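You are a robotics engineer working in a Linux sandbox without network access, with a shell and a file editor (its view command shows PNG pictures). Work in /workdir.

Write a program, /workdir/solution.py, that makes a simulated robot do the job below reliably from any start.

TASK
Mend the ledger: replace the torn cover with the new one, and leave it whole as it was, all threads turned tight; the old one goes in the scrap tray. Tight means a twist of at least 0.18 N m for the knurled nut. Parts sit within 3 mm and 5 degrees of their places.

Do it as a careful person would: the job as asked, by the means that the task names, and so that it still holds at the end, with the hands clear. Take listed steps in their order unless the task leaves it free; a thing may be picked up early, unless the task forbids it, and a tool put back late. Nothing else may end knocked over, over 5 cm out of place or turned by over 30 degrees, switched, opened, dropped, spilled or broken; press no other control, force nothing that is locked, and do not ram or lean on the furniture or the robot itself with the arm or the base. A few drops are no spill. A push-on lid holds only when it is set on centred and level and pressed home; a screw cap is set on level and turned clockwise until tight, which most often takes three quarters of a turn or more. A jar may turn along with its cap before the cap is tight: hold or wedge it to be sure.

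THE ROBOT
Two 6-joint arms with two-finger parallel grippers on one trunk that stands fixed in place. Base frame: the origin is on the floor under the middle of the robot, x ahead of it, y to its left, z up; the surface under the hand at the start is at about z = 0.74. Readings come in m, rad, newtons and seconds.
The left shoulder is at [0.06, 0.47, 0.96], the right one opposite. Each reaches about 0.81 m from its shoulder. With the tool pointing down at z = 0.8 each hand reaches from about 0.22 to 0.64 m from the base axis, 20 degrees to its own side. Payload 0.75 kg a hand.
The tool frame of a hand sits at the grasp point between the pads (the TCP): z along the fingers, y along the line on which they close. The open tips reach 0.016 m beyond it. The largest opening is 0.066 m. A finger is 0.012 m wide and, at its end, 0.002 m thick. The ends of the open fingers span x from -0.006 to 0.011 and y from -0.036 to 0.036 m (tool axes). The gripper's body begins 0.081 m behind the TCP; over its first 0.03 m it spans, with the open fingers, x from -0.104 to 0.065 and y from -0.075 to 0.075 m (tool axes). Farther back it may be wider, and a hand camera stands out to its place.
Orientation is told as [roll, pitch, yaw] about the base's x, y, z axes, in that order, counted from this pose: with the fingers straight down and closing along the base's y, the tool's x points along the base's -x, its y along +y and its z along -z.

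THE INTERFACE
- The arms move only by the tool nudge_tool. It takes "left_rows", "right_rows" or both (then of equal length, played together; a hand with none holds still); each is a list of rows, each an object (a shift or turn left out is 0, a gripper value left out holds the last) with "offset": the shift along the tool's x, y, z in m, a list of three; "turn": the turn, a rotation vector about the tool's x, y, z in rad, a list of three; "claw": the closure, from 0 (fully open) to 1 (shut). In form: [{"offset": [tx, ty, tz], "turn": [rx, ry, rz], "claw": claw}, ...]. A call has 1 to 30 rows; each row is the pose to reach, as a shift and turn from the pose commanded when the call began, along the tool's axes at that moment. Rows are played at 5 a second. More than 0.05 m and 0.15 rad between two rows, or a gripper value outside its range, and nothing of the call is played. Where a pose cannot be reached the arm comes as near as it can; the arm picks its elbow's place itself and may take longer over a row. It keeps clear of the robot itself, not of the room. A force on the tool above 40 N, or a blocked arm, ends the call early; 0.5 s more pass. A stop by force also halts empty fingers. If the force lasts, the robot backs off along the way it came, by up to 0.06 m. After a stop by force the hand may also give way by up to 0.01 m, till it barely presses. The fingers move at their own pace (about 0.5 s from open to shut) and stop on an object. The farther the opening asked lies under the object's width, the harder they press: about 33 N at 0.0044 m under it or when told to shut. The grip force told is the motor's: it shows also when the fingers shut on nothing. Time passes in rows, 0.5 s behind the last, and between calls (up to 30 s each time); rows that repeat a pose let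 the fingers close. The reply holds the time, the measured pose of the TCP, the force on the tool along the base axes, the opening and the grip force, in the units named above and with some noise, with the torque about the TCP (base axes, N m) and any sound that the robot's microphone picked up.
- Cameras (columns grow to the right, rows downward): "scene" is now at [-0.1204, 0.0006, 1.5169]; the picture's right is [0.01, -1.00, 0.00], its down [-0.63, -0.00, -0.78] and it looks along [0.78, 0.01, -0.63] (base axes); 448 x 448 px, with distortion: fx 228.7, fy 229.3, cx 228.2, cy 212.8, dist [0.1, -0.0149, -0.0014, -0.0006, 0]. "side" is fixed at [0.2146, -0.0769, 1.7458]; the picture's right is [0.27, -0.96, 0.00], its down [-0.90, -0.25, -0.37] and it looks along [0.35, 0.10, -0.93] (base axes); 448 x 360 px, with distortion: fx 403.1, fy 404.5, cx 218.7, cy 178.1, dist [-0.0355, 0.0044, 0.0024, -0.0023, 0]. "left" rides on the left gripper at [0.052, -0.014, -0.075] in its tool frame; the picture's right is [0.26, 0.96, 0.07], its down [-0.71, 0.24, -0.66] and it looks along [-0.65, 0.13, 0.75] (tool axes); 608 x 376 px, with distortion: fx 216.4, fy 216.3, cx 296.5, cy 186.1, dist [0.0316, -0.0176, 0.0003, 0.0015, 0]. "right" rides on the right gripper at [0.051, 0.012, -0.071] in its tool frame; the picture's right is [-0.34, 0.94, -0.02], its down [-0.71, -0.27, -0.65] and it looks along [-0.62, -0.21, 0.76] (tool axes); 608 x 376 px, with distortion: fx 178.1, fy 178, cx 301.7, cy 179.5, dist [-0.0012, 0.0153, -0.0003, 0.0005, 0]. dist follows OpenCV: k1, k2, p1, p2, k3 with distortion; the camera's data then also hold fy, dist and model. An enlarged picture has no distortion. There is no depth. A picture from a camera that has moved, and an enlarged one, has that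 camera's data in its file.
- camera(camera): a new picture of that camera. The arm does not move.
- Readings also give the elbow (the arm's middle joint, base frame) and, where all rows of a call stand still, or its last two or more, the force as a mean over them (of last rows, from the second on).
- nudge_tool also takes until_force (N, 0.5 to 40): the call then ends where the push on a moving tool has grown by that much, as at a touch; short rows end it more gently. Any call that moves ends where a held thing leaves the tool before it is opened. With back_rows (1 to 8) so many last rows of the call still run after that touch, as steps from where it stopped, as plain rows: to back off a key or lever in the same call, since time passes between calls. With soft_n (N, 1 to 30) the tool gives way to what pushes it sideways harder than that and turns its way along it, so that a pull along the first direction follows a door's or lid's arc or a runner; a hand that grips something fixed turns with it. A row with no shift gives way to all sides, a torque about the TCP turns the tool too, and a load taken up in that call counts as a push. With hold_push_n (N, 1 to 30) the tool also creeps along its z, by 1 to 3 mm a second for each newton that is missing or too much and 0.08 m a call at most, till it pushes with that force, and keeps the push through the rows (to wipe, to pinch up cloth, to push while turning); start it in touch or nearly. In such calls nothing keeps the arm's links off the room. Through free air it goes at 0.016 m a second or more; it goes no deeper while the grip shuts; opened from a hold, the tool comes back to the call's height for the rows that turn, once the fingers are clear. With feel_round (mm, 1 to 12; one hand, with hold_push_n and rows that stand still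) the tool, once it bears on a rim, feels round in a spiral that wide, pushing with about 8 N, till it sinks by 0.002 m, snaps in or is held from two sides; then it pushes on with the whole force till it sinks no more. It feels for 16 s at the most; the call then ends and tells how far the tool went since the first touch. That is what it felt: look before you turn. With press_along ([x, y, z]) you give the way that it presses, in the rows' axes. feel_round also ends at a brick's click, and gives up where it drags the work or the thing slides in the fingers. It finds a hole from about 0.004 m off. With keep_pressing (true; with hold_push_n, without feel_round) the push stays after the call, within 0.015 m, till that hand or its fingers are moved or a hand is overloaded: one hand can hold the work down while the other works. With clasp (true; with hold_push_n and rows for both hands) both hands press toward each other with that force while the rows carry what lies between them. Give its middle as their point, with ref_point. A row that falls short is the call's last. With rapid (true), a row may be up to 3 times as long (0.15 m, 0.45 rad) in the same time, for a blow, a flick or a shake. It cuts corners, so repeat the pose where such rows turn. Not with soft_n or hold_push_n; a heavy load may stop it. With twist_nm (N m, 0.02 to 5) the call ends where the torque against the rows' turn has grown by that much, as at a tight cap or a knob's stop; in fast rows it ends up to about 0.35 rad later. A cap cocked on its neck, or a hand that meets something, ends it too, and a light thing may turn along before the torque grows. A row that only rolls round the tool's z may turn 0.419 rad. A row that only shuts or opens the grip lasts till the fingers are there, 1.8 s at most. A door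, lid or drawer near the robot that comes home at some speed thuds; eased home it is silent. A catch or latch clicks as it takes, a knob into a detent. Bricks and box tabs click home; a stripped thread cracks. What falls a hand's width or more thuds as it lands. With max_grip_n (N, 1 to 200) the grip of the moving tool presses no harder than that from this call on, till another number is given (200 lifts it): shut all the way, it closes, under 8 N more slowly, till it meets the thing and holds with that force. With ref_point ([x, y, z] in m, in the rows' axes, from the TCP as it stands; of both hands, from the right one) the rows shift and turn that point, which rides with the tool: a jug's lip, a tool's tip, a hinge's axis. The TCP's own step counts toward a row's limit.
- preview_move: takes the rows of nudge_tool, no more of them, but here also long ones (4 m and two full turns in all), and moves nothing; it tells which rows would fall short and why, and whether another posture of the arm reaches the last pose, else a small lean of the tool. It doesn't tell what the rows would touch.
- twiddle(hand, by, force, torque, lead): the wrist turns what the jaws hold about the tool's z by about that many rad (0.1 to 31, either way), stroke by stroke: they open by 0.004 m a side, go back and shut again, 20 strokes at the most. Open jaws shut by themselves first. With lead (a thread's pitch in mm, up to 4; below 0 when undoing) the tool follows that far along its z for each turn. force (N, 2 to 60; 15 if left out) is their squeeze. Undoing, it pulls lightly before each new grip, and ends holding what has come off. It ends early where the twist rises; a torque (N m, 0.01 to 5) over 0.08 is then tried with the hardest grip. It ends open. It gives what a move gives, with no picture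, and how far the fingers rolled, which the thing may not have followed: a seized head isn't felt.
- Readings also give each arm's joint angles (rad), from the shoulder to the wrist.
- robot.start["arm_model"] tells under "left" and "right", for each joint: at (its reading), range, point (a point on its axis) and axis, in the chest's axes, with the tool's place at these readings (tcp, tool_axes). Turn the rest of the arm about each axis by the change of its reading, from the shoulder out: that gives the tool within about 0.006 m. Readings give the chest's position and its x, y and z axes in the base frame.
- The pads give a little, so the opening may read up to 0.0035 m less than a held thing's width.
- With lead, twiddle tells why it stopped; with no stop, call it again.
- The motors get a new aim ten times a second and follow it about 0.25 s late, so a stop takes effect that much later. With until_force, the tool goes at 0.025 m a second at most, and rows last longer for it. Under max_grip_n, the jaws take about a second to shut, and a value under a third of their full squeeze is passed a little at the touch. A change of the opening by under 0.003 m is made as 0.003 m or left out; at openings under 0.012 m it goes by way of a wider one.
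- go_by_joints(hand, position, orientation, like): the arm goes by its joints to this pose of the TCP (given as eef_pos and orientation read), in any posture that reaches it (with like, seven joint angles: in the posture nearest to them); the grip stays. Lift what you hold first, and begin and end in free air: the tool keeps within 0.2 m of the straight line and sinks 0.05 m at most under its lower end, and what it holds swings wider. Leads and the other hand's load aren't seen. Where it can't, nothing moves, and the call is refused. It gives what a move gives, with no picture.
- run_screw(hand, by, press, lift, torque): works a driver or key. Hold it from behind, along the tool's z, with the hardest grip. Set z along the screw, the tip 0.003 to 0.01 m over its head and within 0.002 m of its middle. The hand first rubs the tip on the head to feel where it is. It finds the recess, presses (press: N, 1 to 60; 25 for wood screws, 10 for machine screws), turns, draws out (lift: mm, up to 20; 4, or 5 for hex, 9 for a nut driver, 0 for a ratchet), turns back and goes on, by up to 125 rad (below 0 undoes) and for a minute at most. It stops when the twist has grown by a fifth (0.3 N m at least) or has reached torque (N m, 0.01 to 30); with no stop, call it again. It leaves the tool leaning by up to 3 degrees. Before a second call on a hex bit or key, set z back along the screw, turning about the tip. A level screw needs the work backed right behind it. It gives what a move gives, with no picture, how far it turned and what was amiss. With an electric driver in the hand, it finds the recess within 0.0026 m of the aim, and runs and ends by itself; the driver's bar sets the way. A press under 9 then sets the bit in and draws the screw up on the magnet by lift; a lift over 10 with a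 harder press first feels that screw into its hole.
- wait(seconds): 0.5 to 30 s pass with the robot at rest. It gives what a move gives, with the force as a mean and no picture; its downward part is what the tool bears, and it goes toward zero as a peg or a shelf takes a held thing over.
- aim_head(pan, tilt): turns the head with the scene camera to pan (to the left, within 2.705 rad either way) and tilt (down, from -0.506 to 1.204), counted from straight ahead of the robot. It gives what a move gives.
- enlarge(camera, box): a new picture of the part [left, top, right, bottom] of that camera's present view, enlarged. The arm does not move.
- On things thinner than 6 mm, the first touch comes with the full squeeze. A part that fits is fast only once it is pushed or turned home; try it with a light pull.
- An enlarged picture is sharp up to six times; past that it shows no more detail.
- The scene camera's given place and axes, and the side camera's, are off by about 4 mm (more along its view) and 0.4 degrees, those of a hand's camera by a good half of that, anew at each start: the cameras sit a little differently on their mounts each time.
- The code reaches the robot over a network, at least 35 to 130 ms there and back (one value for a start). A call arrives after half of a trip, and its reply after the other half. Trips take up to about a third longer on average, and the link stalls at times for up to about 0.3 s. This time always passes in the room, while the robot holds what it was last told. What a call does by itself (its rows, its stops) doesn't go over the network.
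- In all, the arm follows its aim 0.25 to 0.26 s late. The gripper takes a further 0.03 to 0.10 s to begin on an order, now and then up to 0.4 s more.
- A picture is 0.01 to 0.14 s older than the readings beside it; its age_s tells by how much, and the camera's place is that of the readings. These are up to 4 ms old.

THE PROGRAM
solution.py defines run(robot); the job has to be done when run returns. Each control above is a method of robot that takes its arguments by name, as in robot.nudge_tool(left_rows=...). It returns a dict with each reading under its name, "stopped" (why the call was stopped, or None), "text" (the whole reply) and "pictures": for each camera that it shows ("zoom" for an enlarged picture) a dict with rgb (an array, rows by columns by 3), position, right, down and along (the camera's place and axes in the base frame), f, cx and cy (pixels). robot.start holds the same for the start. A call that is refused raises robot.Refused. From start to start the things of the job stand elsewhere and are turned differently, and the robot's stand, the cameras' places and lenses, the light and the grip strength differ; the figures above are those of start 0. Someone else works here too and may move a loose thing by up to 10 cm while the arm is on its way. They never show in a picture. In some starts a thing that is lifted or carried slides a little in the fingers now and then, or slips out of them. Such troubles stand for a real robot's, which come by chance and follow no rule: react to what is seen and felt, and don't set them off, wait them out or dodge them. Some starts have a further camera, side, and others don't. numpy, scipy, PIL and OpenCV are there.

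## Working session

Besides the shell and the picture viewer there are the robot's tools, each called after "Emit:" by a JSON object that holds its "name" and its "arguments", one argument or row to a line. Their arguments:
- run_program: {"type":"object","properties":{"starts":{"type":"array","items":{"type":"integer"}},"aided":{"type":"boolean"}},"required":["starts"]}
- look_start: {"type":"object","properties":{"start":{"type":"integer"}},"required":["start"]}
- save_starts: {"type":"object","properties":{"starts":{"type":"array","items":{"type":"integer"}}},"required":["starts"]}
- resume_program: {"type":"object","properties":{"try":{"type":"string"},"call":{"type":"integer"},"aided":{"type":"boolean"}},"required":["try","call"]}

Start 0 reads:
t: 0.0
left_eef_pos: [0.2842, 0.0542, 1.0465]
left_orientation: [0.021, 0.01, -0.005]
left_ft_force: [-0.5, -0.1, -0.7]
left_moment: [-0.02, -0.02, 0.01]
left_gripper_width: 0.0659
left_grasp_force: 0.0
left_joint angles: [1.077, 0.431, 0.0, 1.009, 0.0, 1.724, 1.07]
left_elbow: [0.1451, 0.3119, 1.2078]
right_eef_pos: [0.4, -0.3076, 1.072]
right_orientation: [-0.009, 0.019, 0.002]
right_ft_force: [-0.1, 0.1, 0.8]
right_moment: [0.03, -0.04, -0.02]
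right_gripper_width: 0.0659
right_grasp_force: 0.0
right_joint angles: [0.445, 0.075, 0.0, 1.44, 0.0, 1.649, 0.442]
right_elbow: [0.1339, -0.4349, 1.255]
chest position: [0.0001, -0.0001, 0.96]
chest axes: [[1.0, -0.0003, 0.0], [0.0003, 1.0, 0.0], [0.0, 0.0, 1.0]]
head pan, tilt: [0.007, 0.682]
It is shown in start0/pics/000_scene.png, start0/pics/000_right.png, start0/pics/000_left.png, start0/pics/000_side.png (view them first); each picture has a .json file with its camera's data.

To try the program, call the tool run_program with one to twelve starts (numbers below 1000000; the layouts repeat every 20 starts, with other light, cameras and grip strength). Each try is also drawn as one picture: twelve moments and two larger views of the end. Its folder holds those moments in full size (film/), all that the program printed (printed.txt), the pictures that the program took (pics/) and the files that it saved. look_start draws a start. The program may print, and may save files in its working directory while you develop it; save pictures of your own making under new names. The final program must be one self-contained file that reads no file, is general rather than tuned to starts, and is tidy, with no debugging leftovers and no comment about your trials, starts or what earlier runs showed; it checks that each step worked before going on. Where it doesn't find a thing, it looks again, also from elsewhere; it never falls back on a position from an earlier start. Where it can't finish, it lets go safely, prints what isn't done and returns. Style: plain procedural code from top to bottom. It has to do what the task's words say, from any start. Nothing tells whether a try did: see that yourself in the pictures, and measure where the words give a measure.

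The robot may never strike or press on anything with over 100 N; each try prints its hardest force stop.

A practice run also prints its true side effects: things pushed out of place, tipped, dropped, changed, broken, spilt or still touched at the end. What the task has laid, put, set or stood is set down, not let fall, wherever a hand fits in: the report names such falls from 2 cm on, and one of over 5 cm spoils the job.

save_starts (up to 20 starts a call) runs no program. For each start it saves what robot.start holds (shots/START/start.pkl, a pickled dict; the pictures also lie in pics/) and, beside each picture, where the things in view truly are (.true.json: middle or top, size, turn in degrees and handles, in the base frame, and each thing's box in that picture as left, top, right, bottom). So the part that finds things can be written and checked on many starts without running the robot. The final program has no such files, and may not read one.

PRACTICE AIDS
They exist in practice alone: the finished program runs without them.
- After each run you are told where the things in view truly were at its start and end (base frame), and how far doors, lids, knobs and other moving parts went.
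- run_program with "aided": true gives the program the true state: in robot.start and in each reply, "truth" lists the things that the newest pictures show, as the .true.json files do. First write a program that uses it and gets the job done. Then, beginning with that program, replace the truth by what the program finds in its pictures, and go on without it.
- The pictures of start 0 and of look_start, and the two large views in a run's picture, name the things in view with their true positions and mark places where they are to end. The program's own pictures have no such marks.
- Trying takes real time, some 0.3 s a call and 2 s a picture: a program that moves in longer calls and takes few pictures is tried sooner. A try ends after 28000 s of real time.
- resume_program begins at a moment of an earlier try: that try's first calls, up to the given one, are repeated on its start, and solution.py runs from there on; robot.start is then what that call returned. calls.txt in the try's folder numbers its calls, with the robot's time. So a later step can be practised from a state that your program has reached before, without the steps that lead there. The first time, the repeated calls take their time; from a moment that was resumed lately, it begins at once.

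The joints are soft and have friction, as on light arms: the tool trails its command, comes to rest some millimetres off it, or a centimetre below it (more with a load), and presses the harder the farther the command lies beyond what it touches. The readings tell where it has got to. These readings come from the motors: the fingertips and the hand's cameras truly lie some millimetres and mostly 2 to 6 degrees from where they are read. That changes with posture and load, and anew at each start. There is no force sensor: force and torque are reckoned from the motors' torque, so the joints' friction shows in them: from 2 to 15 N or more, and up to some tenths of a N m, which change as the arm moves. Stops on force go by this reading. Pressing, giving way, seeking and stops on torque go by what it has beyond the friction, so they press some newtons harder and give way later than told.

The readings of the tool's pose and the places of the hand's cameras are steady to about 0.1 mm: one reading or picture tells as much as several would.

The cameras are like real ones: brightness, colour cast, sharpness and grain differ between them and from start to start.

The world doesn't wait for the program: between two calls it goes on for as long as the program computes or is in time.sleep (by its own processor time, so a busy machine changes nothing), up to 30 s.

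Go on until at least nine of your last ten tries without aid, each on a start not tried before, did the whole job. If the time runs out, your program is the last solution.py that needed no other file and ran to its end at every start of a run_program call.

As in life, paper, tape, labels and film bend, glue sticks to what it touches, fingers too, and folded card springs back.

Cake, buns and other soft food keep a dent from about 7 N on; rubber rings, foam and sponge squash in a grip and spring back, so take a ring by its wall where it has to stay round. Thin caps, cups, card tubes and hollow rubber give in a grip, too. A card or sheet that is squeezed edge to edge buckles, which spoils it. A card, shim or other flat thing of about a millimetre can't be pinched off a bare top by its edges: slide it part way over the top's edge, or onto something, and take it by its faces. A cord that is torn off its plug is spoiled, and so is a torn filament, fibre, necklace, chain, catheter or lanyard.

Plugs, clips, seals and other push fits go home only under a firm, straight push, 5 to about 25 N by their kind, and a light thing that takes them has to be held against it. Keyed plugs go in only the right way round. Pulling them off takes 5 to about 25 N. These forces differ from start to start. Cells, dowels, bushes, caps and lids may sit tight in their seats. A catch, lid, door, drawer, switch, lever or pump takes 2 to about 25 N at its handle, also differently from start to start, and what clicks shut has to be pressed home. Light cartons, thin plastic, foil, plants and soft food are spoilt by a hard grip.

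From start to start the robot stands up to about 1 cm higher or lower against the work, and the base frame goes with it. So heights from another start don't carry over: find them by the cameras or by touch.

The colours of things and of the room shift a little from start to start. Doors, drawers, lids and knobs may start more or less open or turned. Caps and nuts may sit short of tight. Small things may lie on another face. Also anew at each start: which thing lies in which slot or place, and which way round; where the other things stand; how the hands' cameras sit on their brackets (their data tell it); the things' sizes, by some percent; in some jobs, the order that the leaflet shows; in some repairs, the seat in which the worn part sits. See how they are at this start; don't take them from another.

```bash
cd /workdir && ls -laR . | head -50 && cat start0/pics/*.json
```

```text
.:
total 16
drwxr-xr-x  4 agent agent 4096 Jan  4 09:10 .
drwxr-xr-x 22 root  root  4096 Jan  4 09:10 ..
drwxr-xr-x  2 agent agent 4096 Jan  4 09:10 pics
drwxr-xr-x  3 agent agent 4096 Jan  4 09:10 start0

./pics:
total 8
drwxr-xr-x 2 agent agent 4096 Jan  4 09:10 .
drwxr-xr-x 4 agent agent 4096 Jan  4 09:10 ..

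./start0:
total 12
drwxr-xr-x 3 agent agent 4096 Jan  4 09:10 .
drwxr-xr-x 4 agent agent 4096 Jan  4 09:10 ..
drwxr-xr-x 2 agent agent 4096 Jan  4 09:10 pics

./start0/pics:
total 1220
drwxr-xr-x 2 agent agent   4096 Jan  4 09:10 .
drwxr-xr-x 3 agent agent   4096 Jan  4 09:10 ..
-rw-r--r-- 1 agent agent    276 Jan  1  1970 000_left.json
-rw-r--r-- 1 agent agent 332975 Jan  1  1970 000_left.png
-rw-r--r-- 1 agent agent    278 Jan  1  1970 000_right.json
-rw-r--r-- 1 agent agent 375667 Jan  1  1970 000_right.png
-rw-r--r-- 1 agent agent    270 Jan  1  1970 000_scene.json
-rw-r--r-- 1 agent agent 256615 Jan  1  1970 000_scene.png
-rw-r--r-- 1 agent agent    278 Jan  1  1970 000_side.json
-rw-r--r-- 1 agent agent 253801 Jan  1  1970 000_side.png
{"position": [0.2325, 0.0396, 1.1227], "right": [-0.2587, 0.965, -0.0435], "down": [0.7187, 0.2223, 0.6588], "along": [0.6455, 0.1391, -0.7511], "f": 216.4, "cx": 296.5, "cy": 186.1, "fy": 216.3, "dist": [0.0316, -0.0176, 0.0003, 0.0015, 0], "model": "radial", "age_s": 0.038}{"position": [0.3504, -0.2963, 1.143], "right": [0.3386, 0.9409, 0.0003], "down": [0.7239, -0.2607, 0.6388], "along": [0.6012, -0.2161, -0.7694], "f": 178.1, "cx": 301.7, "cy": 179.5, "fy": 178.0, "dist": [-0.0012, 0.0153, -0.0003, 0.0005, 0], "model": "radial", "age_s": 0.046}{"position": [-0.1204, 0.0006, 1.5169], "right": [0.0064, -1.0, 0.0], "down": [-0.6302, -0.004, -0.7764], "along": [0.7764, 0.005, -0.6302], "f": 228.7, "cx": 228.2, "cy": 212.8, "fy": 229.3, "dist": [0.1, -0.0149, -0.0014, -0.0006, 0], "model": "radial", "age_s": 0.04}{"position": [0.2146, -0.0769, 1.7458], "right": [0.2721, -0.9623, 0.0], "down": [-0.8952, -0.2532, -0.3668], "along": [0.3529, 0.0998, -0.9303], "f": 403.1, "cx": 218.7, "cy": 178.1, "fy": 404.5, "dist": [-0.0355, 0.0044, 0.0024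, -0.0023, 0], "model": "radial", "age_s": 0.052}
```

View /workdir/start0/pics/000_scene.png

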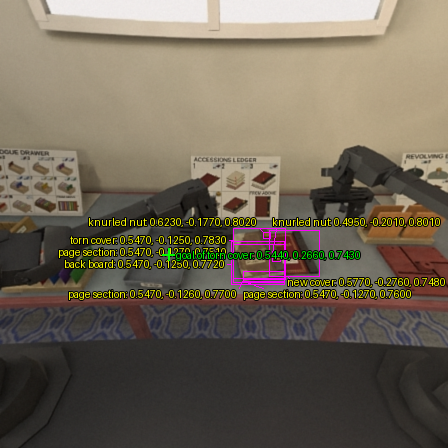

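View /workdir/start0/pics/000_right.png

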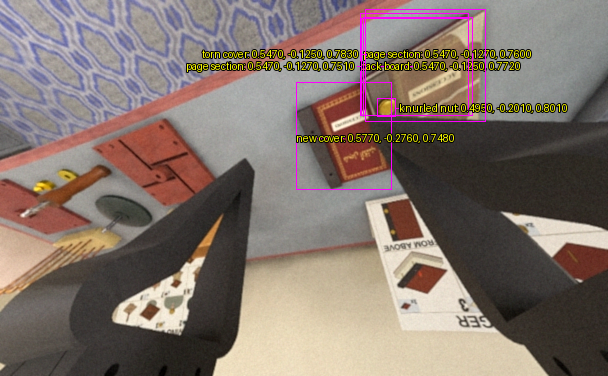

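View /workdir/start0/pics/000_left.png

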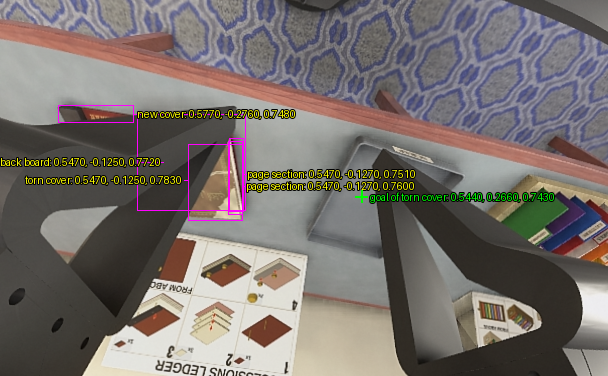

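View /workdir/start0/pics/000_side.png

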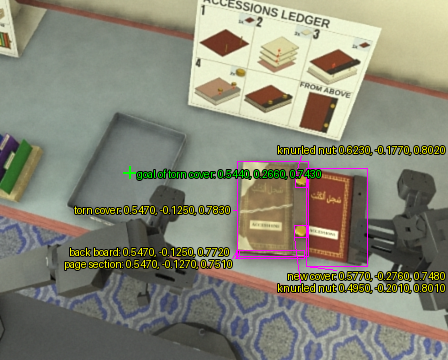

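Emit:
{"name": "save_starts", "arguments": {
  "starts": [0,1,2,3,4,5,6,7,8,9,10,11,12,13,14,15,16,17,18,19]
}}

```text
shots/0: start.pkl, pics/000_scene.true.json, pics/000_right.true.json, pics/000_left.true.json, pics/000_side.true.json
shots/1: start.pkl, pics/000_scene.true.json, pics/000_right.true.json, pics/000_left.true.json, pics/000_side.true.json
shots/2: start.pkl, pics/000_scene.true.json, pics/000_right.true.json, pics/000_left.true.json, pics/000_side.true.json
shots/3: start.pkl, pics/000_scene.true.json, pics/000_right.true.json, pics/000_left.true.json, pics/000_side.true.json
shots/4: start.pkl, pics/000_scene.true.json, pics/000_right.true.json, pics/000_left.true.json, pics/000_side.true.json
shots/5: start.pkl, pics/000_scene.true.json, pics/000_right.true.json, pics/000_left.true.json, pics/000_side.true.json
shots/6: start.pkl, pics/000_scene.true.json, pics/000_right.true.json, pics/000_left.true.json, pics/000_side.true.json
shots/7: start.pkl, pics/000_scene.true.json, pics/000_right.true.json, pics/000_left.true.json, pics/000_side.true.json
shots/8: start.pkl, pics/000_scene.true.json, pics/000_right.true.json, pics/000_left.true.json, pics/000_side.true.json
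shots/9: start.pkl, pics/000_scene.true.json, pics/000_right.true.json, pics/000_left.true.json, pics/000_side.true.json
shots/10: start.pkl, pics/000_scene.true.json, pics/000_right.true.json, pics/000_left.true.json, pics/000_side.true.json
shots/11: start.pkl, pics/000_scene.true.json, pics/000_right.true.json, pics/000_left.true.json, pics/000_side.true.json
shots/12: start.pkl, pics/000_scene.true.json, pics/000_right.true.json, pics/000_left.true.json, pics/000_side.true.json
shots/13: start.pkl, pics/000_scene.true.json, pics/000_right.true.json, pics/000_left.true.json, pics/000_side.true.json
shots/14: start.pkl, pics/000_scene.true.json, pics/000_right.true.json, pics/000_left.true.json, pics/000_side.true.json
shots/15: start.pkl, pics/000_scene.true.json, pics/000_right.true.json, pics/000_left.true.json, pics/000_side.true.json
shots/16: start.pkl, pics/000_scene.true.json, pics/000_right.true.json, pics/000_left.true.json, pics/000_side.true.json
shots/17: start.pkl, pics/000_scene.true.json, pics/000_right.true.json, pics/000_left.true.json, pics/000_side.true.json
shots/18: start.pkl, pics/000_scene.true.json, pics/000_right.true.json, pics/000_left.true.json, pics/000_side.true.json
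shots/19: start.pkl, pics/000_scene.true.json, pics/000_right.true.json, pics/000_left.true.json, pics/000_side.true.json
```

```bash
cd /workdir && ls -R shots | head -40; nproc; free -g; python3 -c "import cv2, numpy, scipy; print(cv2.__version__, numpy.__version__, scipy.__version__)"; pip list 2>/dev/null | head -50
```

```text
shots:
0
1
10
11
12
13
14
15
16
17
18
19
2
3
4
5
6
7
8
9

shots/0:
pics
start.pkl

shots/0/pics:
000_left.json
000_left.png
000_left.true.json
000_right.json
000_right.png
000_right.true.json
000_scene.json
000_scene.png
000_scene.true.json
000_side.json
000_side.png
000_side.true.json

2
               total        used        free      shared  buff/cache   available
Mem:               3           0           3           0           0           3
Swap:              0           0           0
4.12.0 2.3.5 1.16.1
```

```bash
cd /workdir && cat shots/0/pics/000_side.true.json; echo; cat shots/0/pics/000_scene.true.json; echo; python3 -c "
import pickle
d=pickle.load(open('shots/0/start.pkl','rb'))
for k,v in d.items():
    if k=='pictures':
        for c,p in v.items(): print(c,{a:(b if a!='rgb' else b.shape) for a,b in p.items()})
    else: print(k,repr(v))
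"
```

```text
{"time_s": 0.0, "things": [{"name": "back board", "centre": [0.547, -0.125, 0.772], "size": [0.168, 0.237, 0.059], "yaw": -79.0, "tilt": 1, "foot_top_z": [0.74, 0.804], "box": [236, 250, 304, 258]}, {"name": "page section", "centre": [0.547, -0.127, 0.751], "size": [0.163, 0.228, 0.009], "yaw": -79.0, "tilt": 1, "foot_top_z": [0.744, 0.758], "box": [239, 250, 304, 256]}, {"name": "page section", "centre": [0.547, -0.127, 0.76], "size": [0.163, 0.228, 0.009], "yaw": -79.0, "tilt": 1, "foot_top_z": [0.753, 0.768]}, {"name": "page section", "centre": [0.547, -0.126, 0.77], "size": [0.163, 0.228, 0.009], "yaw": -79.0, "tilt": 1, "foot_top_z": [0.763, 0.777]}, {"name": "new cover", "centre": [0.577, -0.276, 0.748], "size": [0.168, 0.237, 0.017], "yaw": -85.0, "tilt": 0, "foot_top_z": [0.74, 0.757], "box": [306, 168, 367, 266]}, {"name": "knurled nut", "centre": [0.495, -0.201, 0.801], "size": [0.028, 0.028, 0.016], "yaw": -79.0, "tilt": 1, "foot_top_z": [0.793, 0.809], "box": [294, 225, 307, 237]}, {"name": "knurled nut", "centre": [0.623, -0.177, 0.802], "size": [0.028, 0.028, 0.016], "yaw": -144.0, "tilt": 1, "foot_top_z": [0.793, 0.81], "box": [295, 175, 307, 187]}, {"name": "torn cover", "centre": [0.547, -0.125, 0.783], "size": [0.168, 0.237, 0.017], "yaw": -79.0, "tilt": 1, "foot_top_z": [0.772, 0.794], "box": [237, 161, 308, 256]}, {"name": "scrap tray", "top": [0.544, 0.266, 0.743], "size": [0.211, 0.292], "yaw": -95.0}]}
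{"time_s": 0.0, "things": [{"name": "back board", "centre": [0.547, -0.125, 0.772], "size": [0.168, 0.237, 0.059], "yaw": -79.0, "tilt": 1, "foot_top_z": [0.74, 0.804], "box": [231, 241, 284, 284]}, {"name": "page section", "centre": [0.547, -0.127, 0.751], "size": [0.163, 0.228, 0.009], "yaw": -79.0, "tilt": 1, "foot_top_z": [0.744, 0.758], "box": [233, 244, 284, 282]}, {"name": "page section", "centre": [0.547, -0.127, 0.76], "size": [0.163, 0.228, 0.009], "yaw": -79.0, "tilt": 1, "foot_top_z": [0.753, 0.768], "box": [243, 271, 284, 281]}, {"name": "page section", "centre": [0.547, -0.126, 0.77], "size": [0.163, 0.228, 0.009], "yaw": -79.0, "tilt": 1, "foot_top_z": [0.763, 0.777], "box": [243, 271, 285, 279]}, {"name": "new cover", "centre": [0.577, -0.276, 0.748], "size": [0.168, 0.237, 0.017], "yaw": -85.0, "tilt": 0, "foot_top_z": [0.74, 0.757], "box": [269, 230, 319, 276]}, {"name": "knurled nut", "centre": [0.495, -0.201, 0.801], "size": [0.028, 0.028, 0.016], "yaw": -79.0, "tilt": 1, "foot_top_z": [0.793, 0.809], "box": [272, 254, 280, 261]}, {"name": "knurled nut", "centre": [0.623, -0.177, 0.802], "size": [0.028, 0.028, 0.016], "yaw": -144.0, "tilt": 1, "foot_top_z": [0.793, 0.81], "box": [263, 232, 270, 238]}, {"name": "torn cover", "centre": [0.547, -0.125, 0.783], "size": [0.168, 0.237, 0.017], "yaw": -79.0, "tilt": 1, "foot_top_z": [0.772, 0.794], "box": [233, 228, 285, 278]}, {"name": "scrap tray", "top": [0.544, 0.266, 0.743], "size": [0.211, 0.292], "yaw": -95.0}]}
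stopped None
text 't: 0.0\nleft_eef_pos: [0.2842, 0.0542, 1.0465]\nleft_orientation: [0.021, 0.01, -0.005]\nleft_ft_force: [-0.5, -0.1, -0.7]\nleft_moment: [-0.02, -0.02, 0.01]\nleft_gripper_width: 0.0659\nleft_grasp_force: 0.0\nleft_joint angles: [1.077, 0.431, 0.0, 1.009, 0.0, 1.724, 1.07]\nleft_elbow: [0.1451, 0.3119, 1.2078]\nright_eef_pos: [0.4, -0.3076, 1.072]\nright_orientation: [-0.009, 0.019, 0.002]\nright_ft_force: [-0.1, 0.1, 0.8]\nright_moment: [0.03, -0.04, -0.02]\nright_gripper_width: 0.0659\nright_grasp_force: 0.0\nright_joint angles: [0.445, 0.075, 0.0, 1.44, 0.0, 1.649, 0.442]\nright_elbow: [0.1339, -0.4349, 1.255]\nchest position: [0.0001, -0.0001, 0.96]\nchest axes: [[1.0, -0.0003, 0.0], [0.0003, 1.0, 0.0], [0.0, 0.0, 1.0]]\nhead pan, tilt: [0.007, 0.682]'
t 0.0
left_eef_pos [0.2842, 0.0542, 1.0465]
left_orientation [0.021, 0.01, -0.005]
left_ft_force [-0.5, -0.1, -0.7]
left_moment [-0.02, -0.02, 0.01]
left_gripper_width 0.0659
left_grasp_force 0.0
left_joint angles [1.077, 0.431, 0.0, 1.009, 0.0, 1.724, 1.07]
left_elbow [0.1451, 0.3119, 1.2078]
right_eef_pos [0.4, -0.3076, 1.072]
right_orientation [-0.009, 0.019, 0.002]
right_ft_force [-0.1, 0.1, 0.8]
right_moment [0.03, -0.04, -0.02]
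right_gripper_width 0.0659
right_grasp_force 0.0
right_joint angles [0.445, 0.075, 0.0, 1.44, 0.0, 1.649, 0.442]
right_elbow [0.1339, -0.4349, 1.255]
chest position [0.0001, -0.0001, 0.96]
chest axes [[1.0, -0.0003, 0.0], [0.0003, 1.0, 0.0], [0.0, 0.0, 1.0]]
head pan, tilt [0.007, 0.682]
scene {'position': array([-1.2040e-01,  6.0000e-04,  1.5169e+00]), 'right': array([ 0.0064, -1.    ,  0.    ]), 'down': array([-0.6302, -0.004 , -0.7764]), 'along': array([ 0.7764,  0.005 , -0.6302]), 'f': 228.7, 'cx': 228.2, 'cy': 212.8, 'fy': 229.3, 'dist': array([ 0.1   , -0.0149, -0.0014, -0.0006,  0.    ]), 'model': 'radial', 'age_s': 0.04, 'rgb': (448, 448, 3)}
right {'position': array([ 0.3504, -0.2963,  1.143 ]), 'right': array([3.386e-01, 9.409e-01, 3.000e-04]), 'down': array([ 0.7239, -0.2607,  0.6388]), 'along': array([ 0.6012, -0.2161, -0.7694]), 'f': 178.1, 'cx': 301.7, 'cy': 179.5, 'fy': 178.0, 'dist': array([-0.0012,  0.0153, -0.0003,  0.0005,  0.    ]), 'model': 'radial', 'age_s': 0.046, 'rgb': (376, 608, 3)}
left {'position': array([0.2325, 0.0396, 1.1227]), 'right': array([-0.2587,  0.965 , -0.0435]), 'down': array([0.7187, 0.2223, 0.6588]), 'along': array([ 0.6455,  0.1391, -0.7511]), 'f': 216.4, 'cx': 296.5, 'cy': 186.1, 'fy': 216.3, 'dist': array([ 0.0316, -0.0176,  0.0003,  0.0015,  0.    ]), 'model': 'radial', 'age_s': 0.038, 'rgb': (376, 608, 3)}
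side {'position': array([ 0.2146, -0.0769,  1.7458]), 'right': array([ 0.2721, -0.9623,  0.    ]), 'down': array([-0.8952, -0.2532, -0.3668]), 'along': array([ 0.3529,  0.0998, -0.9303]), 'f': 403.1, 'cx': 218.7, 'cy': 178.1, 'fy': 404.5, 'dist': array([-0.0355,  0.0044,  0.0024, -0.0023,  0.    ]), 'model': 'radial', 'age_s': 0.052, 'rgb': (360, 448, 3)}
arm_model {'left': {'at': [1.07669, 0.43162, 0.00017, 1.00967, 0.00035, 1.72473, 1.07058], 'range': [[-3.05433, 3.05433], [-1.81514, 1.22173], [0.0, 0.0], [0.03491, 3.10669], [-3.05433, 3.05433], [-1.8326, 2.19911], [-3.05433, 3.05433]], 'point': [[0.06, 0.47, -0.048], [0.06, 0.47, 0.0], [0.06, 0.47, 0.0], [0.1452, 0.3119, 0.2476], [0.2392, 0.1373, 0.2734], [0.2863, 0.05, 0.2863], [0.285, 0.0522, 0.1816]], 'axis': [[0.0, 0.0, -1.0], [0.8804, 0.4743, 0.0], [0.0, 0.0, 0.0], [0.8804, 0.4743, 0.0], [-0.4703, 0.873, -0.1292], [0.8804, 0.4742, -0.0003], [0.0118, -0.0212, 0.9997]], 'slides': [False, False, False, False, False, False, False], 'tcp': [0.284, 0.0542, 0.0866], 'tool_axes': [[-0.9999, 0.0052, 0.0111], [0.0054, 0.9998, 0.0212], [-0.011, 0.0212, -0.9997]]}, 'right': {'at': [0.44523, 0.07453, 0.00017, 1.4399, 0.0007, 1.64916, 0.44209], 'range': [[-3.05433, 3.05433], [-1.81514, 1.22173], [0.0, 0.0], [0.03491, 3.10669], [-3.05433, 3.05433], [-1.8326, 2.19911], [-3.05433, 3.05433]], 'point': [[0.06, -0.47, -0.0481], [0.06, -0.47, 0.0], [0.06, -0.47, 0.0], [0.1337, -0.4348, 0.2947], [0.314, -0.3488, 0.306], [0.4041, -0.3058, 0.3116], [0.402, -0.3067, 0.2069]], 'axis': [[0.0, 0.0, 1.0], [-0.4307, 0.9025, 0.0], [0.0, 0.0, 0.0], [-0.4307, 0.9025, 0.0], [0.901, 0.4301, 0.0563], [-0.4308, 0.9025, 0.0007], [-0.0201, -0.0088, -0.9998]], 'slides': [False, False, False, False, False, False, False], 'tcp': [0.4001, -0.3076, 0.1119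], 'tool_axes': [[-0.9998, -0.0025, 0.0194], [-0.0026, 1.0, -0.0088], [-0.0193, -0.0088, -0.9998]]}}
```

```bash
cd /workdir && python3 -c "
import pickle,json,glob
for s in range(20):
    d=pickle.load(open(f'shots/{s}/start.pkl','rb'))
    seen={}
    for c in ['scene','side','left','right']:
        try: t=json.load(open(f'shots/{s}/pics/000_{c}.true.json'))
        except: continue
        for th in t['things']:
            k=(th['name'],tuple(th.get('centre',th.get('top'))))
            seen[k]=th
    print('--',s,list(d['pictures']),d['left_eef_pos'],d['right_eef_pos'],d['head pan, tilt'],d['chest position'], [round(d['pictures'][c]['f']) for c in d['pictures']])
    for k,th in seen.items():
        if th['name'] in('page section','back board'):continue
        print('   ',k,th['size'],th['yaw'],th.get('tilt'),th.get('foot_top_z'))
"
python3 -c "
from PIL import Image
import os
os.chdir('/workdir')
for c,(w,h) in {'side':(448,360),'scene':(448,448)}.items():
  for b in range(2):
    im=Image.new('RGB',(w*4,h*3))
    for i in range(12):
        s=b*12+i
        p=f'shots/{s}/pics/000_{c}.png'
        if os.path.exists(p): im.paste(Image.open(p),((i%4)*w,(i//4)*h))
    im.save(f'pics/m_{c}{b}.png')
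"
```

```text
-- 0 ['scene', 'right', 'left', 'side'] [0.2842, 0.0542, 1.0465] [0.4, -0.3076, 1.072] [0.007, 0.682] [0.0001, -0.0001, 0.96] [229, 178, 216, 403]
    ('new cover', (0.577, -0.276, 0.748)) [0.168, 0.237, 0.017] -85.0 0 [0.74, 0.757]
    ('knurled nut', (0.495, -0.201, 0.801)) [0.028, 0.028, 0.016] -79.0 1 [0.793, 0.809]
    ('knurled nut', (0.623, -0.177, 0.802)) [0.028, 0.028, 0.016] -144.0 1 [0.793, 0.81]
    ('torn cover', (0.547, -0.125, 0.783)) [0.168, 0.237, 0.017] -79.0 1 [0.772, 0.794]
    ('scrap tray', (0.544, 0.266, 0.743)) [0.211, 0.292] -95.0 None None
-- 1 ['scene', 'right', 'left', 'side'] [0.3521, 0.013, 0.981] [0.3412, -0.2423, 1.0808] [-0.089, 0.897] [0.0, -0.0, 0.96] [206, 213, 225, 322]
    ('new cover', (0.499, -0.337, 0.757)) [0.172, 0.241, 0.017] -84.0 0 [0.748, 0.766]
    ('knurled nut', (0.361, -0.184, 0.812)) [0.029, 0.029, 0.016] -163.0 1 [0.803, 0.82]
    ('knurled nut', (0.483, -0.236, 0.813)) [0.029, 0.029, 0.016] 130.0 1 [0.804, 0.821]
    ('torn cover', (0.448, -0.148, 0.793)) [0.172, 0.241, 0.017] -113.0 1 [0.782, 0.804]
    ('scrap tray', (0.491, 0.244, 0.752)) [0.23, 0.289] -102.0 None None
    ('scrap tray', (0.491, 0.244, 0.766)) [0.237, 0.296, 0.034] -102.0 0 [0.748, 0.783]
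-- 2 ['scene', 'right', 'left', 'side'] [0.2871, 0.0272, 1.0358] [0.3714, -0.3858, 1.0182] [-0.182, 0.883] [-0.0001, -0.0001, 0.9599] [178, 233, 176, 414]
    ('new cover', (0.616, -0.31, 0.755)) [0.162, 0.229, 0.016] -102.0 0 [0.747, 0.763]
    ('knurled nut', (0.469, -0.321, 0.806)) [0.027, 0.027, 0.015] -79.0 0 [0.798, 0.814]
    ('knurled nut', (0.593, -0.297, 0.807)) [0.027, 0.027, 0.015] 30.0 0 [0.8, 0.815]
    ('torn cover', (0.519, -0.246, 0.79)) [0.162, 0.229, 0.016] -79.0 0 [0.782, 0.799]
    ('scrap tray', (0.484, 0.165, 0.751)) [0.205, 0.268] -66.0 None None
    ('scrap tray', (0.484, 0.165, 0.765)) [0.21, 0.274, 0.036] -66.0 0 [0.747, 0.783]
    ('grooved shelf', (0.45, -0.675, 0.767)) [0.204, 0.204, 0.04] -102.0 0 [0.747, 0.787]
    ('partition', (0.626, -0.646, 0.831)) [0.116, 0.008, 0.156] -89.0 0 [0.753, 0.908]
    ('partition', (0.673, -0.645, 0.831)) [0.116, 0.008, 0.156] -89.0 0 [0.753, 0.909]
-- 3 ['scene', 'right', 'left', 'side'] [0.3506, 0.0379, 0.9992] [0.3621, -0.2083, 1.0303] [0.007, 0.85] [-0.0001, 0.0001, 0.9599] [225, 187, 207, 360]
    ('new cover', (0.497, -0.22, 0.749)) [0.169, 0.237, 0.017] -69.0 0 [0.741, 0.758]
    ('knurled nut', (0.446, -0.203, 0.802)) [0.028, 0.028, 0.016] -76.0 0 [0.794, 0.81]
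    ('knurled nut', (0.573, -0.172, 0.802)) [0.028, 0.028, 0.016] -76.0 0 [0.794, 0.81]
    ('torn cover', (0.493, -0.123, 0.786)) [0.169, 0.237, 0.017] -76.0 0 [0.778, 0.794]
    ('scrap tray', (0.462, 0.215, 0.745)) [0.201, 0.255] -71.0 None None
    ('scrap tray', (0.462, 0.215, 0.758)) [0.207, 0.26, 0.034] -71.0 0 [0.741, 0.775]
-- 4 ['scene', 'right', 'left', 'side'] [0.3202, 0.1504, 1.0401] [0.3239, -0.1386, 1.0289] [0.185, 0.749] [0.0001, -0.0, 0.96] [196, 152, 205, 386]
    ('new cover', (0.452, -0.14, 0.751)) [0.158, 0.222, 0.016] -73.0 0 [0.743, 0.759]
    ('knurled nut', (0.362, -0.135, 0.803)) [0.027, 0.027, 0.015] -74.0 0 [0.796, 0.81]
    ('knurled nut', (0.483, -0.119, 0.803)) [0.027, 0.027, 0.015] -148.0 0 [0.795, 0.81]
    ('torn cover', (0.414, -0.066, 0.786)) [0.158, 0.222, 0.016] -82.0 0 [0.778, 0.794]
    ('scrap tray', (0.434, 0.426, 0.748)) [0.212, 0.272] -62.0 None None
    ('scrap tray', (0.434, 0.426, 0.762)) [0.218, 0.278, 0.038] -62.0 0 [0.744, 0.781]
-- 5 ['scene', 'right', 'left', 'side'] [0.2833, 0.0576, 1.0531] [0.4096, -0.2705, 1.0491] [0.12, 1.037] [-0.0002, -0.0001, 0.96] [178, 172, 185, 454]
    ('new cover', (0.495, -0.151, 0.74)) [0.165, 0.232, 0.017] -89.0 0 [0.732, 0.748]
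    ('knurled nut', (0.405, -0.181, 0.794)) [0.028, 0.028, 0.015] 179.0 0 [0.786, 0.801]
    ('knurled nut', (0.532, -0.168, 0.792)) [0.028, 0.028, 0.015] -84.0 0 [0.784, 0.8]
    ('torn cover', (0.462, -0.11, 0.776)) [0.165, 0.232, 0.017] -84.0 0 [0.768, 0.784]
    ('scrap tray', (0.462, 0.22, 0.736)) [0.222, 0.276] -72.0 None None
    ('scrap tray', (0.462, 0.22, 0.75)) [0.229, 0.282, 0.037] -72.0 0 [0.732, 0.769]
-- 6 ['scene', 'right', 'left', 'side'] [0.3311, 0.1233, 1.0345] [0.3617, -0.2078, 1.0322] [0.105, 0.871] [0.0001, 0.0001, 0.9599] [186, 193, 185, 431]
    ('new cover', (0.434, -0.175, 0.755)) [0.16, 0.225, 0.016] -75.0 0 [0.747, 0.764]
    ('knurled nut', (0.395, -0.107, 0.807)) [0.027, 0.027, 0.015] -34.0 2 [0.799, 0.815]
    ('knurled nut', (0.514, -0.073, 0.806)) [0.027, 0.027, 0.015] 74.0 2 [0.798, 0.814]
    ('torn cover', (0.437, -0.03, 0.789)) [0.16, 0.225, 0.016] -74.0 2 [0.778, 0.799]
    ('scrap tray', (0.567, 0.321, 0.751)) [0.217, 0.279] -100.0 None None
    ('scrap tray', (0.567, 0.321, 0.764)) [0.223, 0.285, 0.033] -100.0 0 [0.747, 0.78]
-- 7 ['scene', 'right', 'left', 'side'] [0.3447, 0.0764, 0.9952] [0.3685, -0.3184, 1.026] [-0.042, 1.068] [0.0001, 0.0001, 0.96] [183, 232, 190, 463]
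    ('new cover', (0.456, -0.306, 0.738)) [0.165, 0.232, 0.016] -81.0 0 [0.73, 0.747]
    ('knurled nut', (0.387, -0.206, 0.787)) [0.028, 0.028, 0.015] -146.0 0 [0.779, 0.795]
    ('knurled nut', (0.512, -0.179, 0.786)) [0.028, 0.028, 0.015] 20.0 0 [0.779, 0.794]
    ('torn cover', (0.436, -0.129, 0.77)) [0.165, 0.232, 0.016] -78.0 0 [0.762, 0.779]
    ('scrap tray', (0.489, 0.216, 0.734)) [0.211, 0.282] -89.0 None None
    ('scrap tray', (0.489, 0.216, 0.746)) [0.217, 0.288, 0.032] -89.0 0 [0.73, 0.763]
    ('guide card', (0.414, 0.466, 0.786)) [0.002, 0.142, 0.099] -93.0 0 [0.736, 0.836]
-- 8 ['scene', 'right', 'left', 'side'] [0.3395, 0.0959, 0.9989] [0.3118, -0.1675, 1.0487] [0.115, 0.901] [-0.0, 0.0001, 0.9599] [197, 178, 182, 468]
    ('new cover', (0.532, -0.136, 0.739)) [0.169, 0.237, 0.017] -73.0 0 [0.73, 0.747]
    ('knurled nut', (0.372, -0.134, 0.793)) [0.028, 0.028, 0.016] -82.0 2 [0.784, 0.801]
    ('knurled nut', (0.502, -0.115, 0.794)) [0.028, 0.028, 0.016] 54.0 2 [0.785, 0.802]
    ('torn cover', (0.427, -0.059, 0.775)) [0.169, 0.237, 0.017] -82.0 2 [0.763, 0.787]
    ('scrap tray', (0.417, 0.276, 0.734)) [0.206, 0.265] -77.0 None None
    ('scrap tray', (0.417, 0.276, 0.746)) [0.212, 0.271, 0.032] -77.0 0 [0.73, 0.763]
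-- 9 ['scene', 'right', 'left', 'side'] [0.345, 0.0734, 0.9836] [0.3498, -0.2278, 1.0196] [-0.096, 0.815] [-0.0002, 0.0, 0.9601] [217, 205, 186, 403]
    ('new cover', (0.445, -0.33, 0.743)) [0.159, 0.223, 0.016] -79.0 0 [0.735, 0.751]
    ('knurled nut', (0.403, -0.183, 0.789)) [0.027, 0.027, 0.015] -96.0 0 [0.782, 0.797]
    ('knurled nut', (0.525, -0.195, 0.789)) [0.027, 0.027, 0.015] -96.0 0 [0.782, 0.797]
    ('torn cover', (0.47, -0.127, 0.774)) [0.159, 0.223, 0.016] -96.0 0 [0.766, 0.782]
    ('scrap tray', (0.535, 0.224, 0.739)) [0.225, 0.255] -70.0 None None
    ('scrap tray', (0.535, 0.224, 0.752)) [0.231, 0.261, 0.034] -70.0 0 [0.735, 0.769]
-- 10 ['scene', 'right', 'left', 'side'] [0.2856, 0.0457, 1.0456] [0.4282, -0.3533, 1.0284] [-0.15, 0.738] [0.0001, 0.0002, 0.96] [192, 198, 198, 477]
    ('new cover', (0.476, -0.186, 0.744)) [0.155, 0.217, 0.015] -111.0 0 [0.736, 0.751]
    ('knurled nut', (0.429, -0.163, 0.793)) [0.026, 0.026, 0.014] 135.0 0 [0.786, 0.8]
    ('knurled nut', (0.548, -0.179, 0.794)) [0.026, 0.026, 0.014] 121.0 0 [0.787, 0.801]
    ('torn cover', (0.497, -0.111, 0.777)) [0.155, 0.217, 0.015] -98.0 0 [0.769, 0.785]
    ('scrap tray', (0.547, 0.135, 0.74)) [0.207, 0.263] 172.0 None None
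    ('partition', (0.619, -0.55, 0.82)) [0.117, 0.008, 0.157] -87.0 0 [0.742, 0.899]
    ('partition', (0.666, -0.547, 0.82)) [0.117, 0.008, 0.157] -87.0 0 [0.742, 0.899]
    ('grooved shelf', (0.464, -0.637, 0.755)) [0.216, 0.216, 0.039] -87.0 0 [0.736, 0.774]
    ('scrap tray', (0.547, 0.135, 0.755)) [0.212, 0.268, 0.038] 172.0 0 [0.736, 0.773]
    ('partition', (0.627, -0.687, 0.82)) [0.117, 0.008, 0.157] -87.0 0 [0.742, 0.899]
    ('partition stand', (0.647, -0.618, 0.749)) [0.274, 0.082, 0.025] -87.0 0 [0.736, 0.761]
-- 11 ['scene', 'right', 'left', 'side'] [0.365, 0.2037, 0.9877] [0.3331, -0.1145, 1.0206] [0.269, 1.084] [0.0001, 0.0003, 0.9601] [227, 235, 172, 441]
    ('new cover', (0.461, -0.142, 0.754)) [0.17, 0.239, 0.017] -85.0 0 [0.745, 0.762]
    ('knurled nut', (0.392, -0.043, 0.805)) [0.029, 0.029, 0.016] 179.0 0 [0.797, 0.813]
    ('knurled nut', (0.523, -0.032, 0.803)) [0.029, 0.029, 0.016] -85.0 0 [0.795, 0.811]
    ('torn cover', (0.452, 0.029, 0.787)) [0.17, 0.239, 0.017] -85.0 0 [0.778, 0.795]
    ('scrap tray', (0.553, 0.345, 0.75)) [0.213, 0.266] -81.0 None None
    ('scrap tray', (0.553, 0.345, 0.764)) [0.219, 0.271, 0.037] -81.0 0 [0.745, 0.782]
    ('guide card', (0.407, 0.589, 0.795)) [0.002, 0.126, 0.088] -94.0 2 [0.751, 0.839]
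-- 12 ['scene', 'right', 'left', 'side'] [0.281, 0.0715, 1.0581] [0.3677, -0.1977, 1.0184] [0.019, 0.977] [-0.0, -0.0, 0.9601] [190, 191, 168, 452]
    ('new cover', (0.408, -0.293, 0.748)) [0.155, 0.217, 0.015] -93.0 0 [0.74, 0.755]
    ('knurled nut', (0.38, -0.057, 0.792)) [0.026, 0.026, 0.014] -103.0 0 [0.785, 0.8]
    ('knurled nut', (0.497, -0.085, 0.793)) [0.026, 0.026, 0.014] -158.0 0 [0.786, 0.8]
    ('torn cover', (0.453, -0.012, 0.777)) [0.155, 0.217, 0.015] -103.0 0 [0.77, 0.785]
    ('scrap tray', (0.511, 0.241, 0.744)) [0.23, 0.267] -98.0 None None
    ('scrap tray', (0.511, 0.241, 0.759)) [0.236, 0.272, 0.038] -98.0 0 [0.74, 0.778]
-- 13 ['scene', 'right', 'left', 'side'] [0.3409, 0.0925, 0.9916] [0.4409, -0.249, 0.9865] [-0.005, 0.99] [-0.0, 0.0, 0.9602] [161, 203, 189, 306]
    ('new cover', (0.56, -0.306, 0.752)) [0.161, 0.227, 0.016] -76.0 0 [0.744, 0.76]
    ('knurled nut', (0.376, -0.11, 0.798)) [0.027, 0.027, 0.015] -76.0 0 [0.791, 0.806]
    ('knurled nut', (0.497, -0.081, 0.799)) [0.027, 0.027, 0.015] 78.0 0 [0.791, 0.806]
    ('torn cover', (0.421, -0.034, 0.783)) [0.161, 0.227, 0.016] -76.0 0 [0.775, 0.791]
    ('scrap tray', (0.407, 0.254, 0.747)) [0.231, 0.29] -88.0 None None
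    ('scrap tray', (0.407, 0.254, 0.76)) [0.237, 0.296, 0.033] -88.0 0 [0.744, 0.776]
    ('leaflet', (0.73, 0.048, 0.873)) [0.409, 0.187, 0.258] -87.0 0 [0.744, 1.002]
-- 14 ['scene', 'right', 'left', 'side'] [0.329, 0.131, 1.0128] [0.3255, -0.1367, 1.0569] [0.201, 0.983] [0.0001, -0.0001, 0.9599] [194, 176, 180, 340]
    ('new cover', (0.457, -0.093, 0.756)) [0.15, 0.21, 0.015] -92.0 0 [0.749, 0.764]
    ('knurled nut', (0.353, -0.059, 0.805)) [0.025, 0.025, 0.014] 12.0 0 [0.798, 0.812]
    ('knurled nut', (0.466, -0.085, 0.803)) [0.025, 0.025, 0.014] -103.0 0 [0.796, 0.81]
    ('torn cover', (0.423, -0.015, 0.789)) [0.15, 0.21, 0.015] -103.0 0 [0.781, 0.796]
    ('scrap tray', (0.554, 0.241, 0.753)) [0.201, 0.258] -112.0 None None
    ('scrap tray', (0.554, 0.241, 0.767)) [0.207, 0.263, 0.035] -112.0 0 [0.749, 0.784]
-- 15 ['scene', 'right', 'left', 'side'] [0.3501, 0.0479, 1.0194] [0.3648, -0.3851, 1.0514] [-0.07, 1.107] [0.0, 0.0, 0.96] [170, 209, 202, 405]
    ('new cover', (0.446, -0.294, 0.738)) [0.152, 0.214, 0.015] -104.0 0 [0.73, 0.746]
    ('knurled nut', (0.383, -0.154, 0.785)) [0.026, 0.026, 0.014] 51.0 1 [0.778, 0.793]
    ('knurled nut', (0.456, -0.246, 0.786)) [0.026, 0.026, 0.014] -142.0 1 [0.779, 0.794]
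    ('torn cover', (0.467, -0.163, 0.77)) [0.152, 0.214, 0.015] -142.0 1 [0.76, 0.78]
    ('scrap tray', (0.525, 0.177, 0.735)) [0.225, 0.276] -102.0 None None
    ('scrap tray', (0.525, 0.177, 0.748)) [0.231, 0.282, 0.036] -102.0 0 [0.73, 0.766]
    ('partition', (0.531, -0.655, 0.814)) [0.116, 0.008, 0.155] -96.0 0 [0.736, 0.891]
    ('partition', (0.577, -0.66, 0.814)) [0.116, 0.008, 0.155] -96.0 0 [0.736, 0.891]
-- 16 ['scene', 'right', 'left', 'side'] [0.3278, 0.1323, 1.0032] [0.3583, -0.2145, 1.0265] [-0.002, 0.942] [0.0001, 0.0001, 0.9601] [167, 233, 168, 463]
    ('new cover', (0.456, -0.226, 0.754)) [0.17, 0.239, 0.017] -84.0 0 [0.746, 0.763]
    ('knurled nut', (0.368, -0.09, 0.807)) [0.029, 0.029, 0.016] -105.0 1 [0.798, 0.815]
    ('knurled nut', (0.495, -0.124, 0.808)) [0.029, 0.029, 0.016] 59.0 1 [0.8, 0.816]
    ('torn cover', (0.449, -0.043, 0.789)) [0.17, 0.239, 0.017] -105.0 1 [0.779, 0.8]
    ('scrap tray', (0.449, 0.289, 0.75)) [0.227, 0.26] -98.0 None None
    ('scrap tray', (0.449, 0.289, 0.764)) [0.233, 0.266, 0.037] -98.0 0 [0.746, 0.783]
    ('guide card', (0.352, 0.509, 0.8)) [0.002, 0.137, 0.096] -63.0 2 [0.752, 0.848]
-- 17 ['scene', 'right', 'left', 'side'] [0.3466, 0.0641, 0.9664] [0.3511, -0.2269, 1.0524] [-0.024, 0.887] [-0.0001, 0.0001, 0.9601] [201, 150, 161, 399]
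    ('new cover', (0.612, -0.277, 0.745)) [0.161, 0.226, 0.016] -67.0 0 [0.737, 0.753]
    ('knurled nut', (0.445, -0.137, 0.793)) [0.027, 0.027, 0.015] -38.0 0 [0.785, 0.801]
    ('knurled nut', (0.569, -0.153, 0.792)) [0.027, 0.027, 0.015] -97.0 0 [0.784, 0.799]
    ('torn cover', (0.515, -0.082, 0.776)) [0.161, 0.226, 0.016] -97.0 0 [0.768, 0.784]
    ('scrap tray', (0.518, 0.233, 0.741)) [0.206, 0.271] -61.0 None None
    ('scrap tray', (0.518, 0.233, 0.755)) [0.212, 0.277, 0.036] -61.0 0 [0.737, 0.773]
-- 18 ['scene', 'right', 'left', 'side'] [0.3516, 0.0028, 0.9639] [0.364, -0.3813, 1.025] [-0.138, 0.913] [-0.0, 0.0001, 0.96] [177, 212, 184, 410]
    ('new cover', (0.51, -0.333, 0.74)) [0.16, 0.225, 0.016] -120.0 0 [0.732, 0.748]
    ('knurled nut', (0.395, -0.233, 0.792)) [0.027, 0.027, 0.015] -116.0 2 [0.784, 0.8]
    ('knurled nut', (0.507, -0.286, 0.793)) [0.027, 0.027, 0.015] 131.0 2 [0.785, 0.801]
    ('torn cover', (0.478, -0.203, 0.774)) [0.16, 0.225, 0.016] -116.0 2 [0.763, 0.785]
    ('scrap tray', (0.465, 0.159, 0.736)) [0.221, 0.294] -119.0 None None
    ('scrap tray', (0.465, 0.159, 0.749)) [0.228, 0.3, 0.035] -119.0 0 [0.732, 0.767]
    ('partition', (0.474, -0.743, 0.815)) [0.115, 0.008, 0.154] -96.0 0 [0.738, 0.892]
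-- 19 ['scene', 'right', 'left', 'side'] [0.3217, 0.1471, 1.0255] [0.3319, -0.118, 0.9891] [0.197, 0.986] [0.0001, 0.0001, 0.9601] [192, 204, 226, 468]
    ('new cover', (0.58, -0.249, 0.752)) [0.159, 0.224, 0.016] -83.0 0 [0.744, 0.76]
    ('knurled nut', (0.358, 0.004, 0.8)) [0.027, 0.027, 0.015] 123.0 0 [0.792, 0.807]
    ('knurled nut', (0.481, -0.004, 0.799)) [0.027, 0.027, 0.015] -169.0 0 [0.791, 0.806]
    ('torn cover', (0.423, 0.062, 0.783)) [0.159, 0.224, 0.016] -93.0 0 [0.775, 0.791]
    ('scrap tray', (0.481, 0.324, 0.748)) [0.228, 0.268] -84.0 None None
    ('scrap tray', (0.481, 0.324, 0.76)) [0.234, 0.274, 0.033] -84.0 0 [0.744, 0.777]
```

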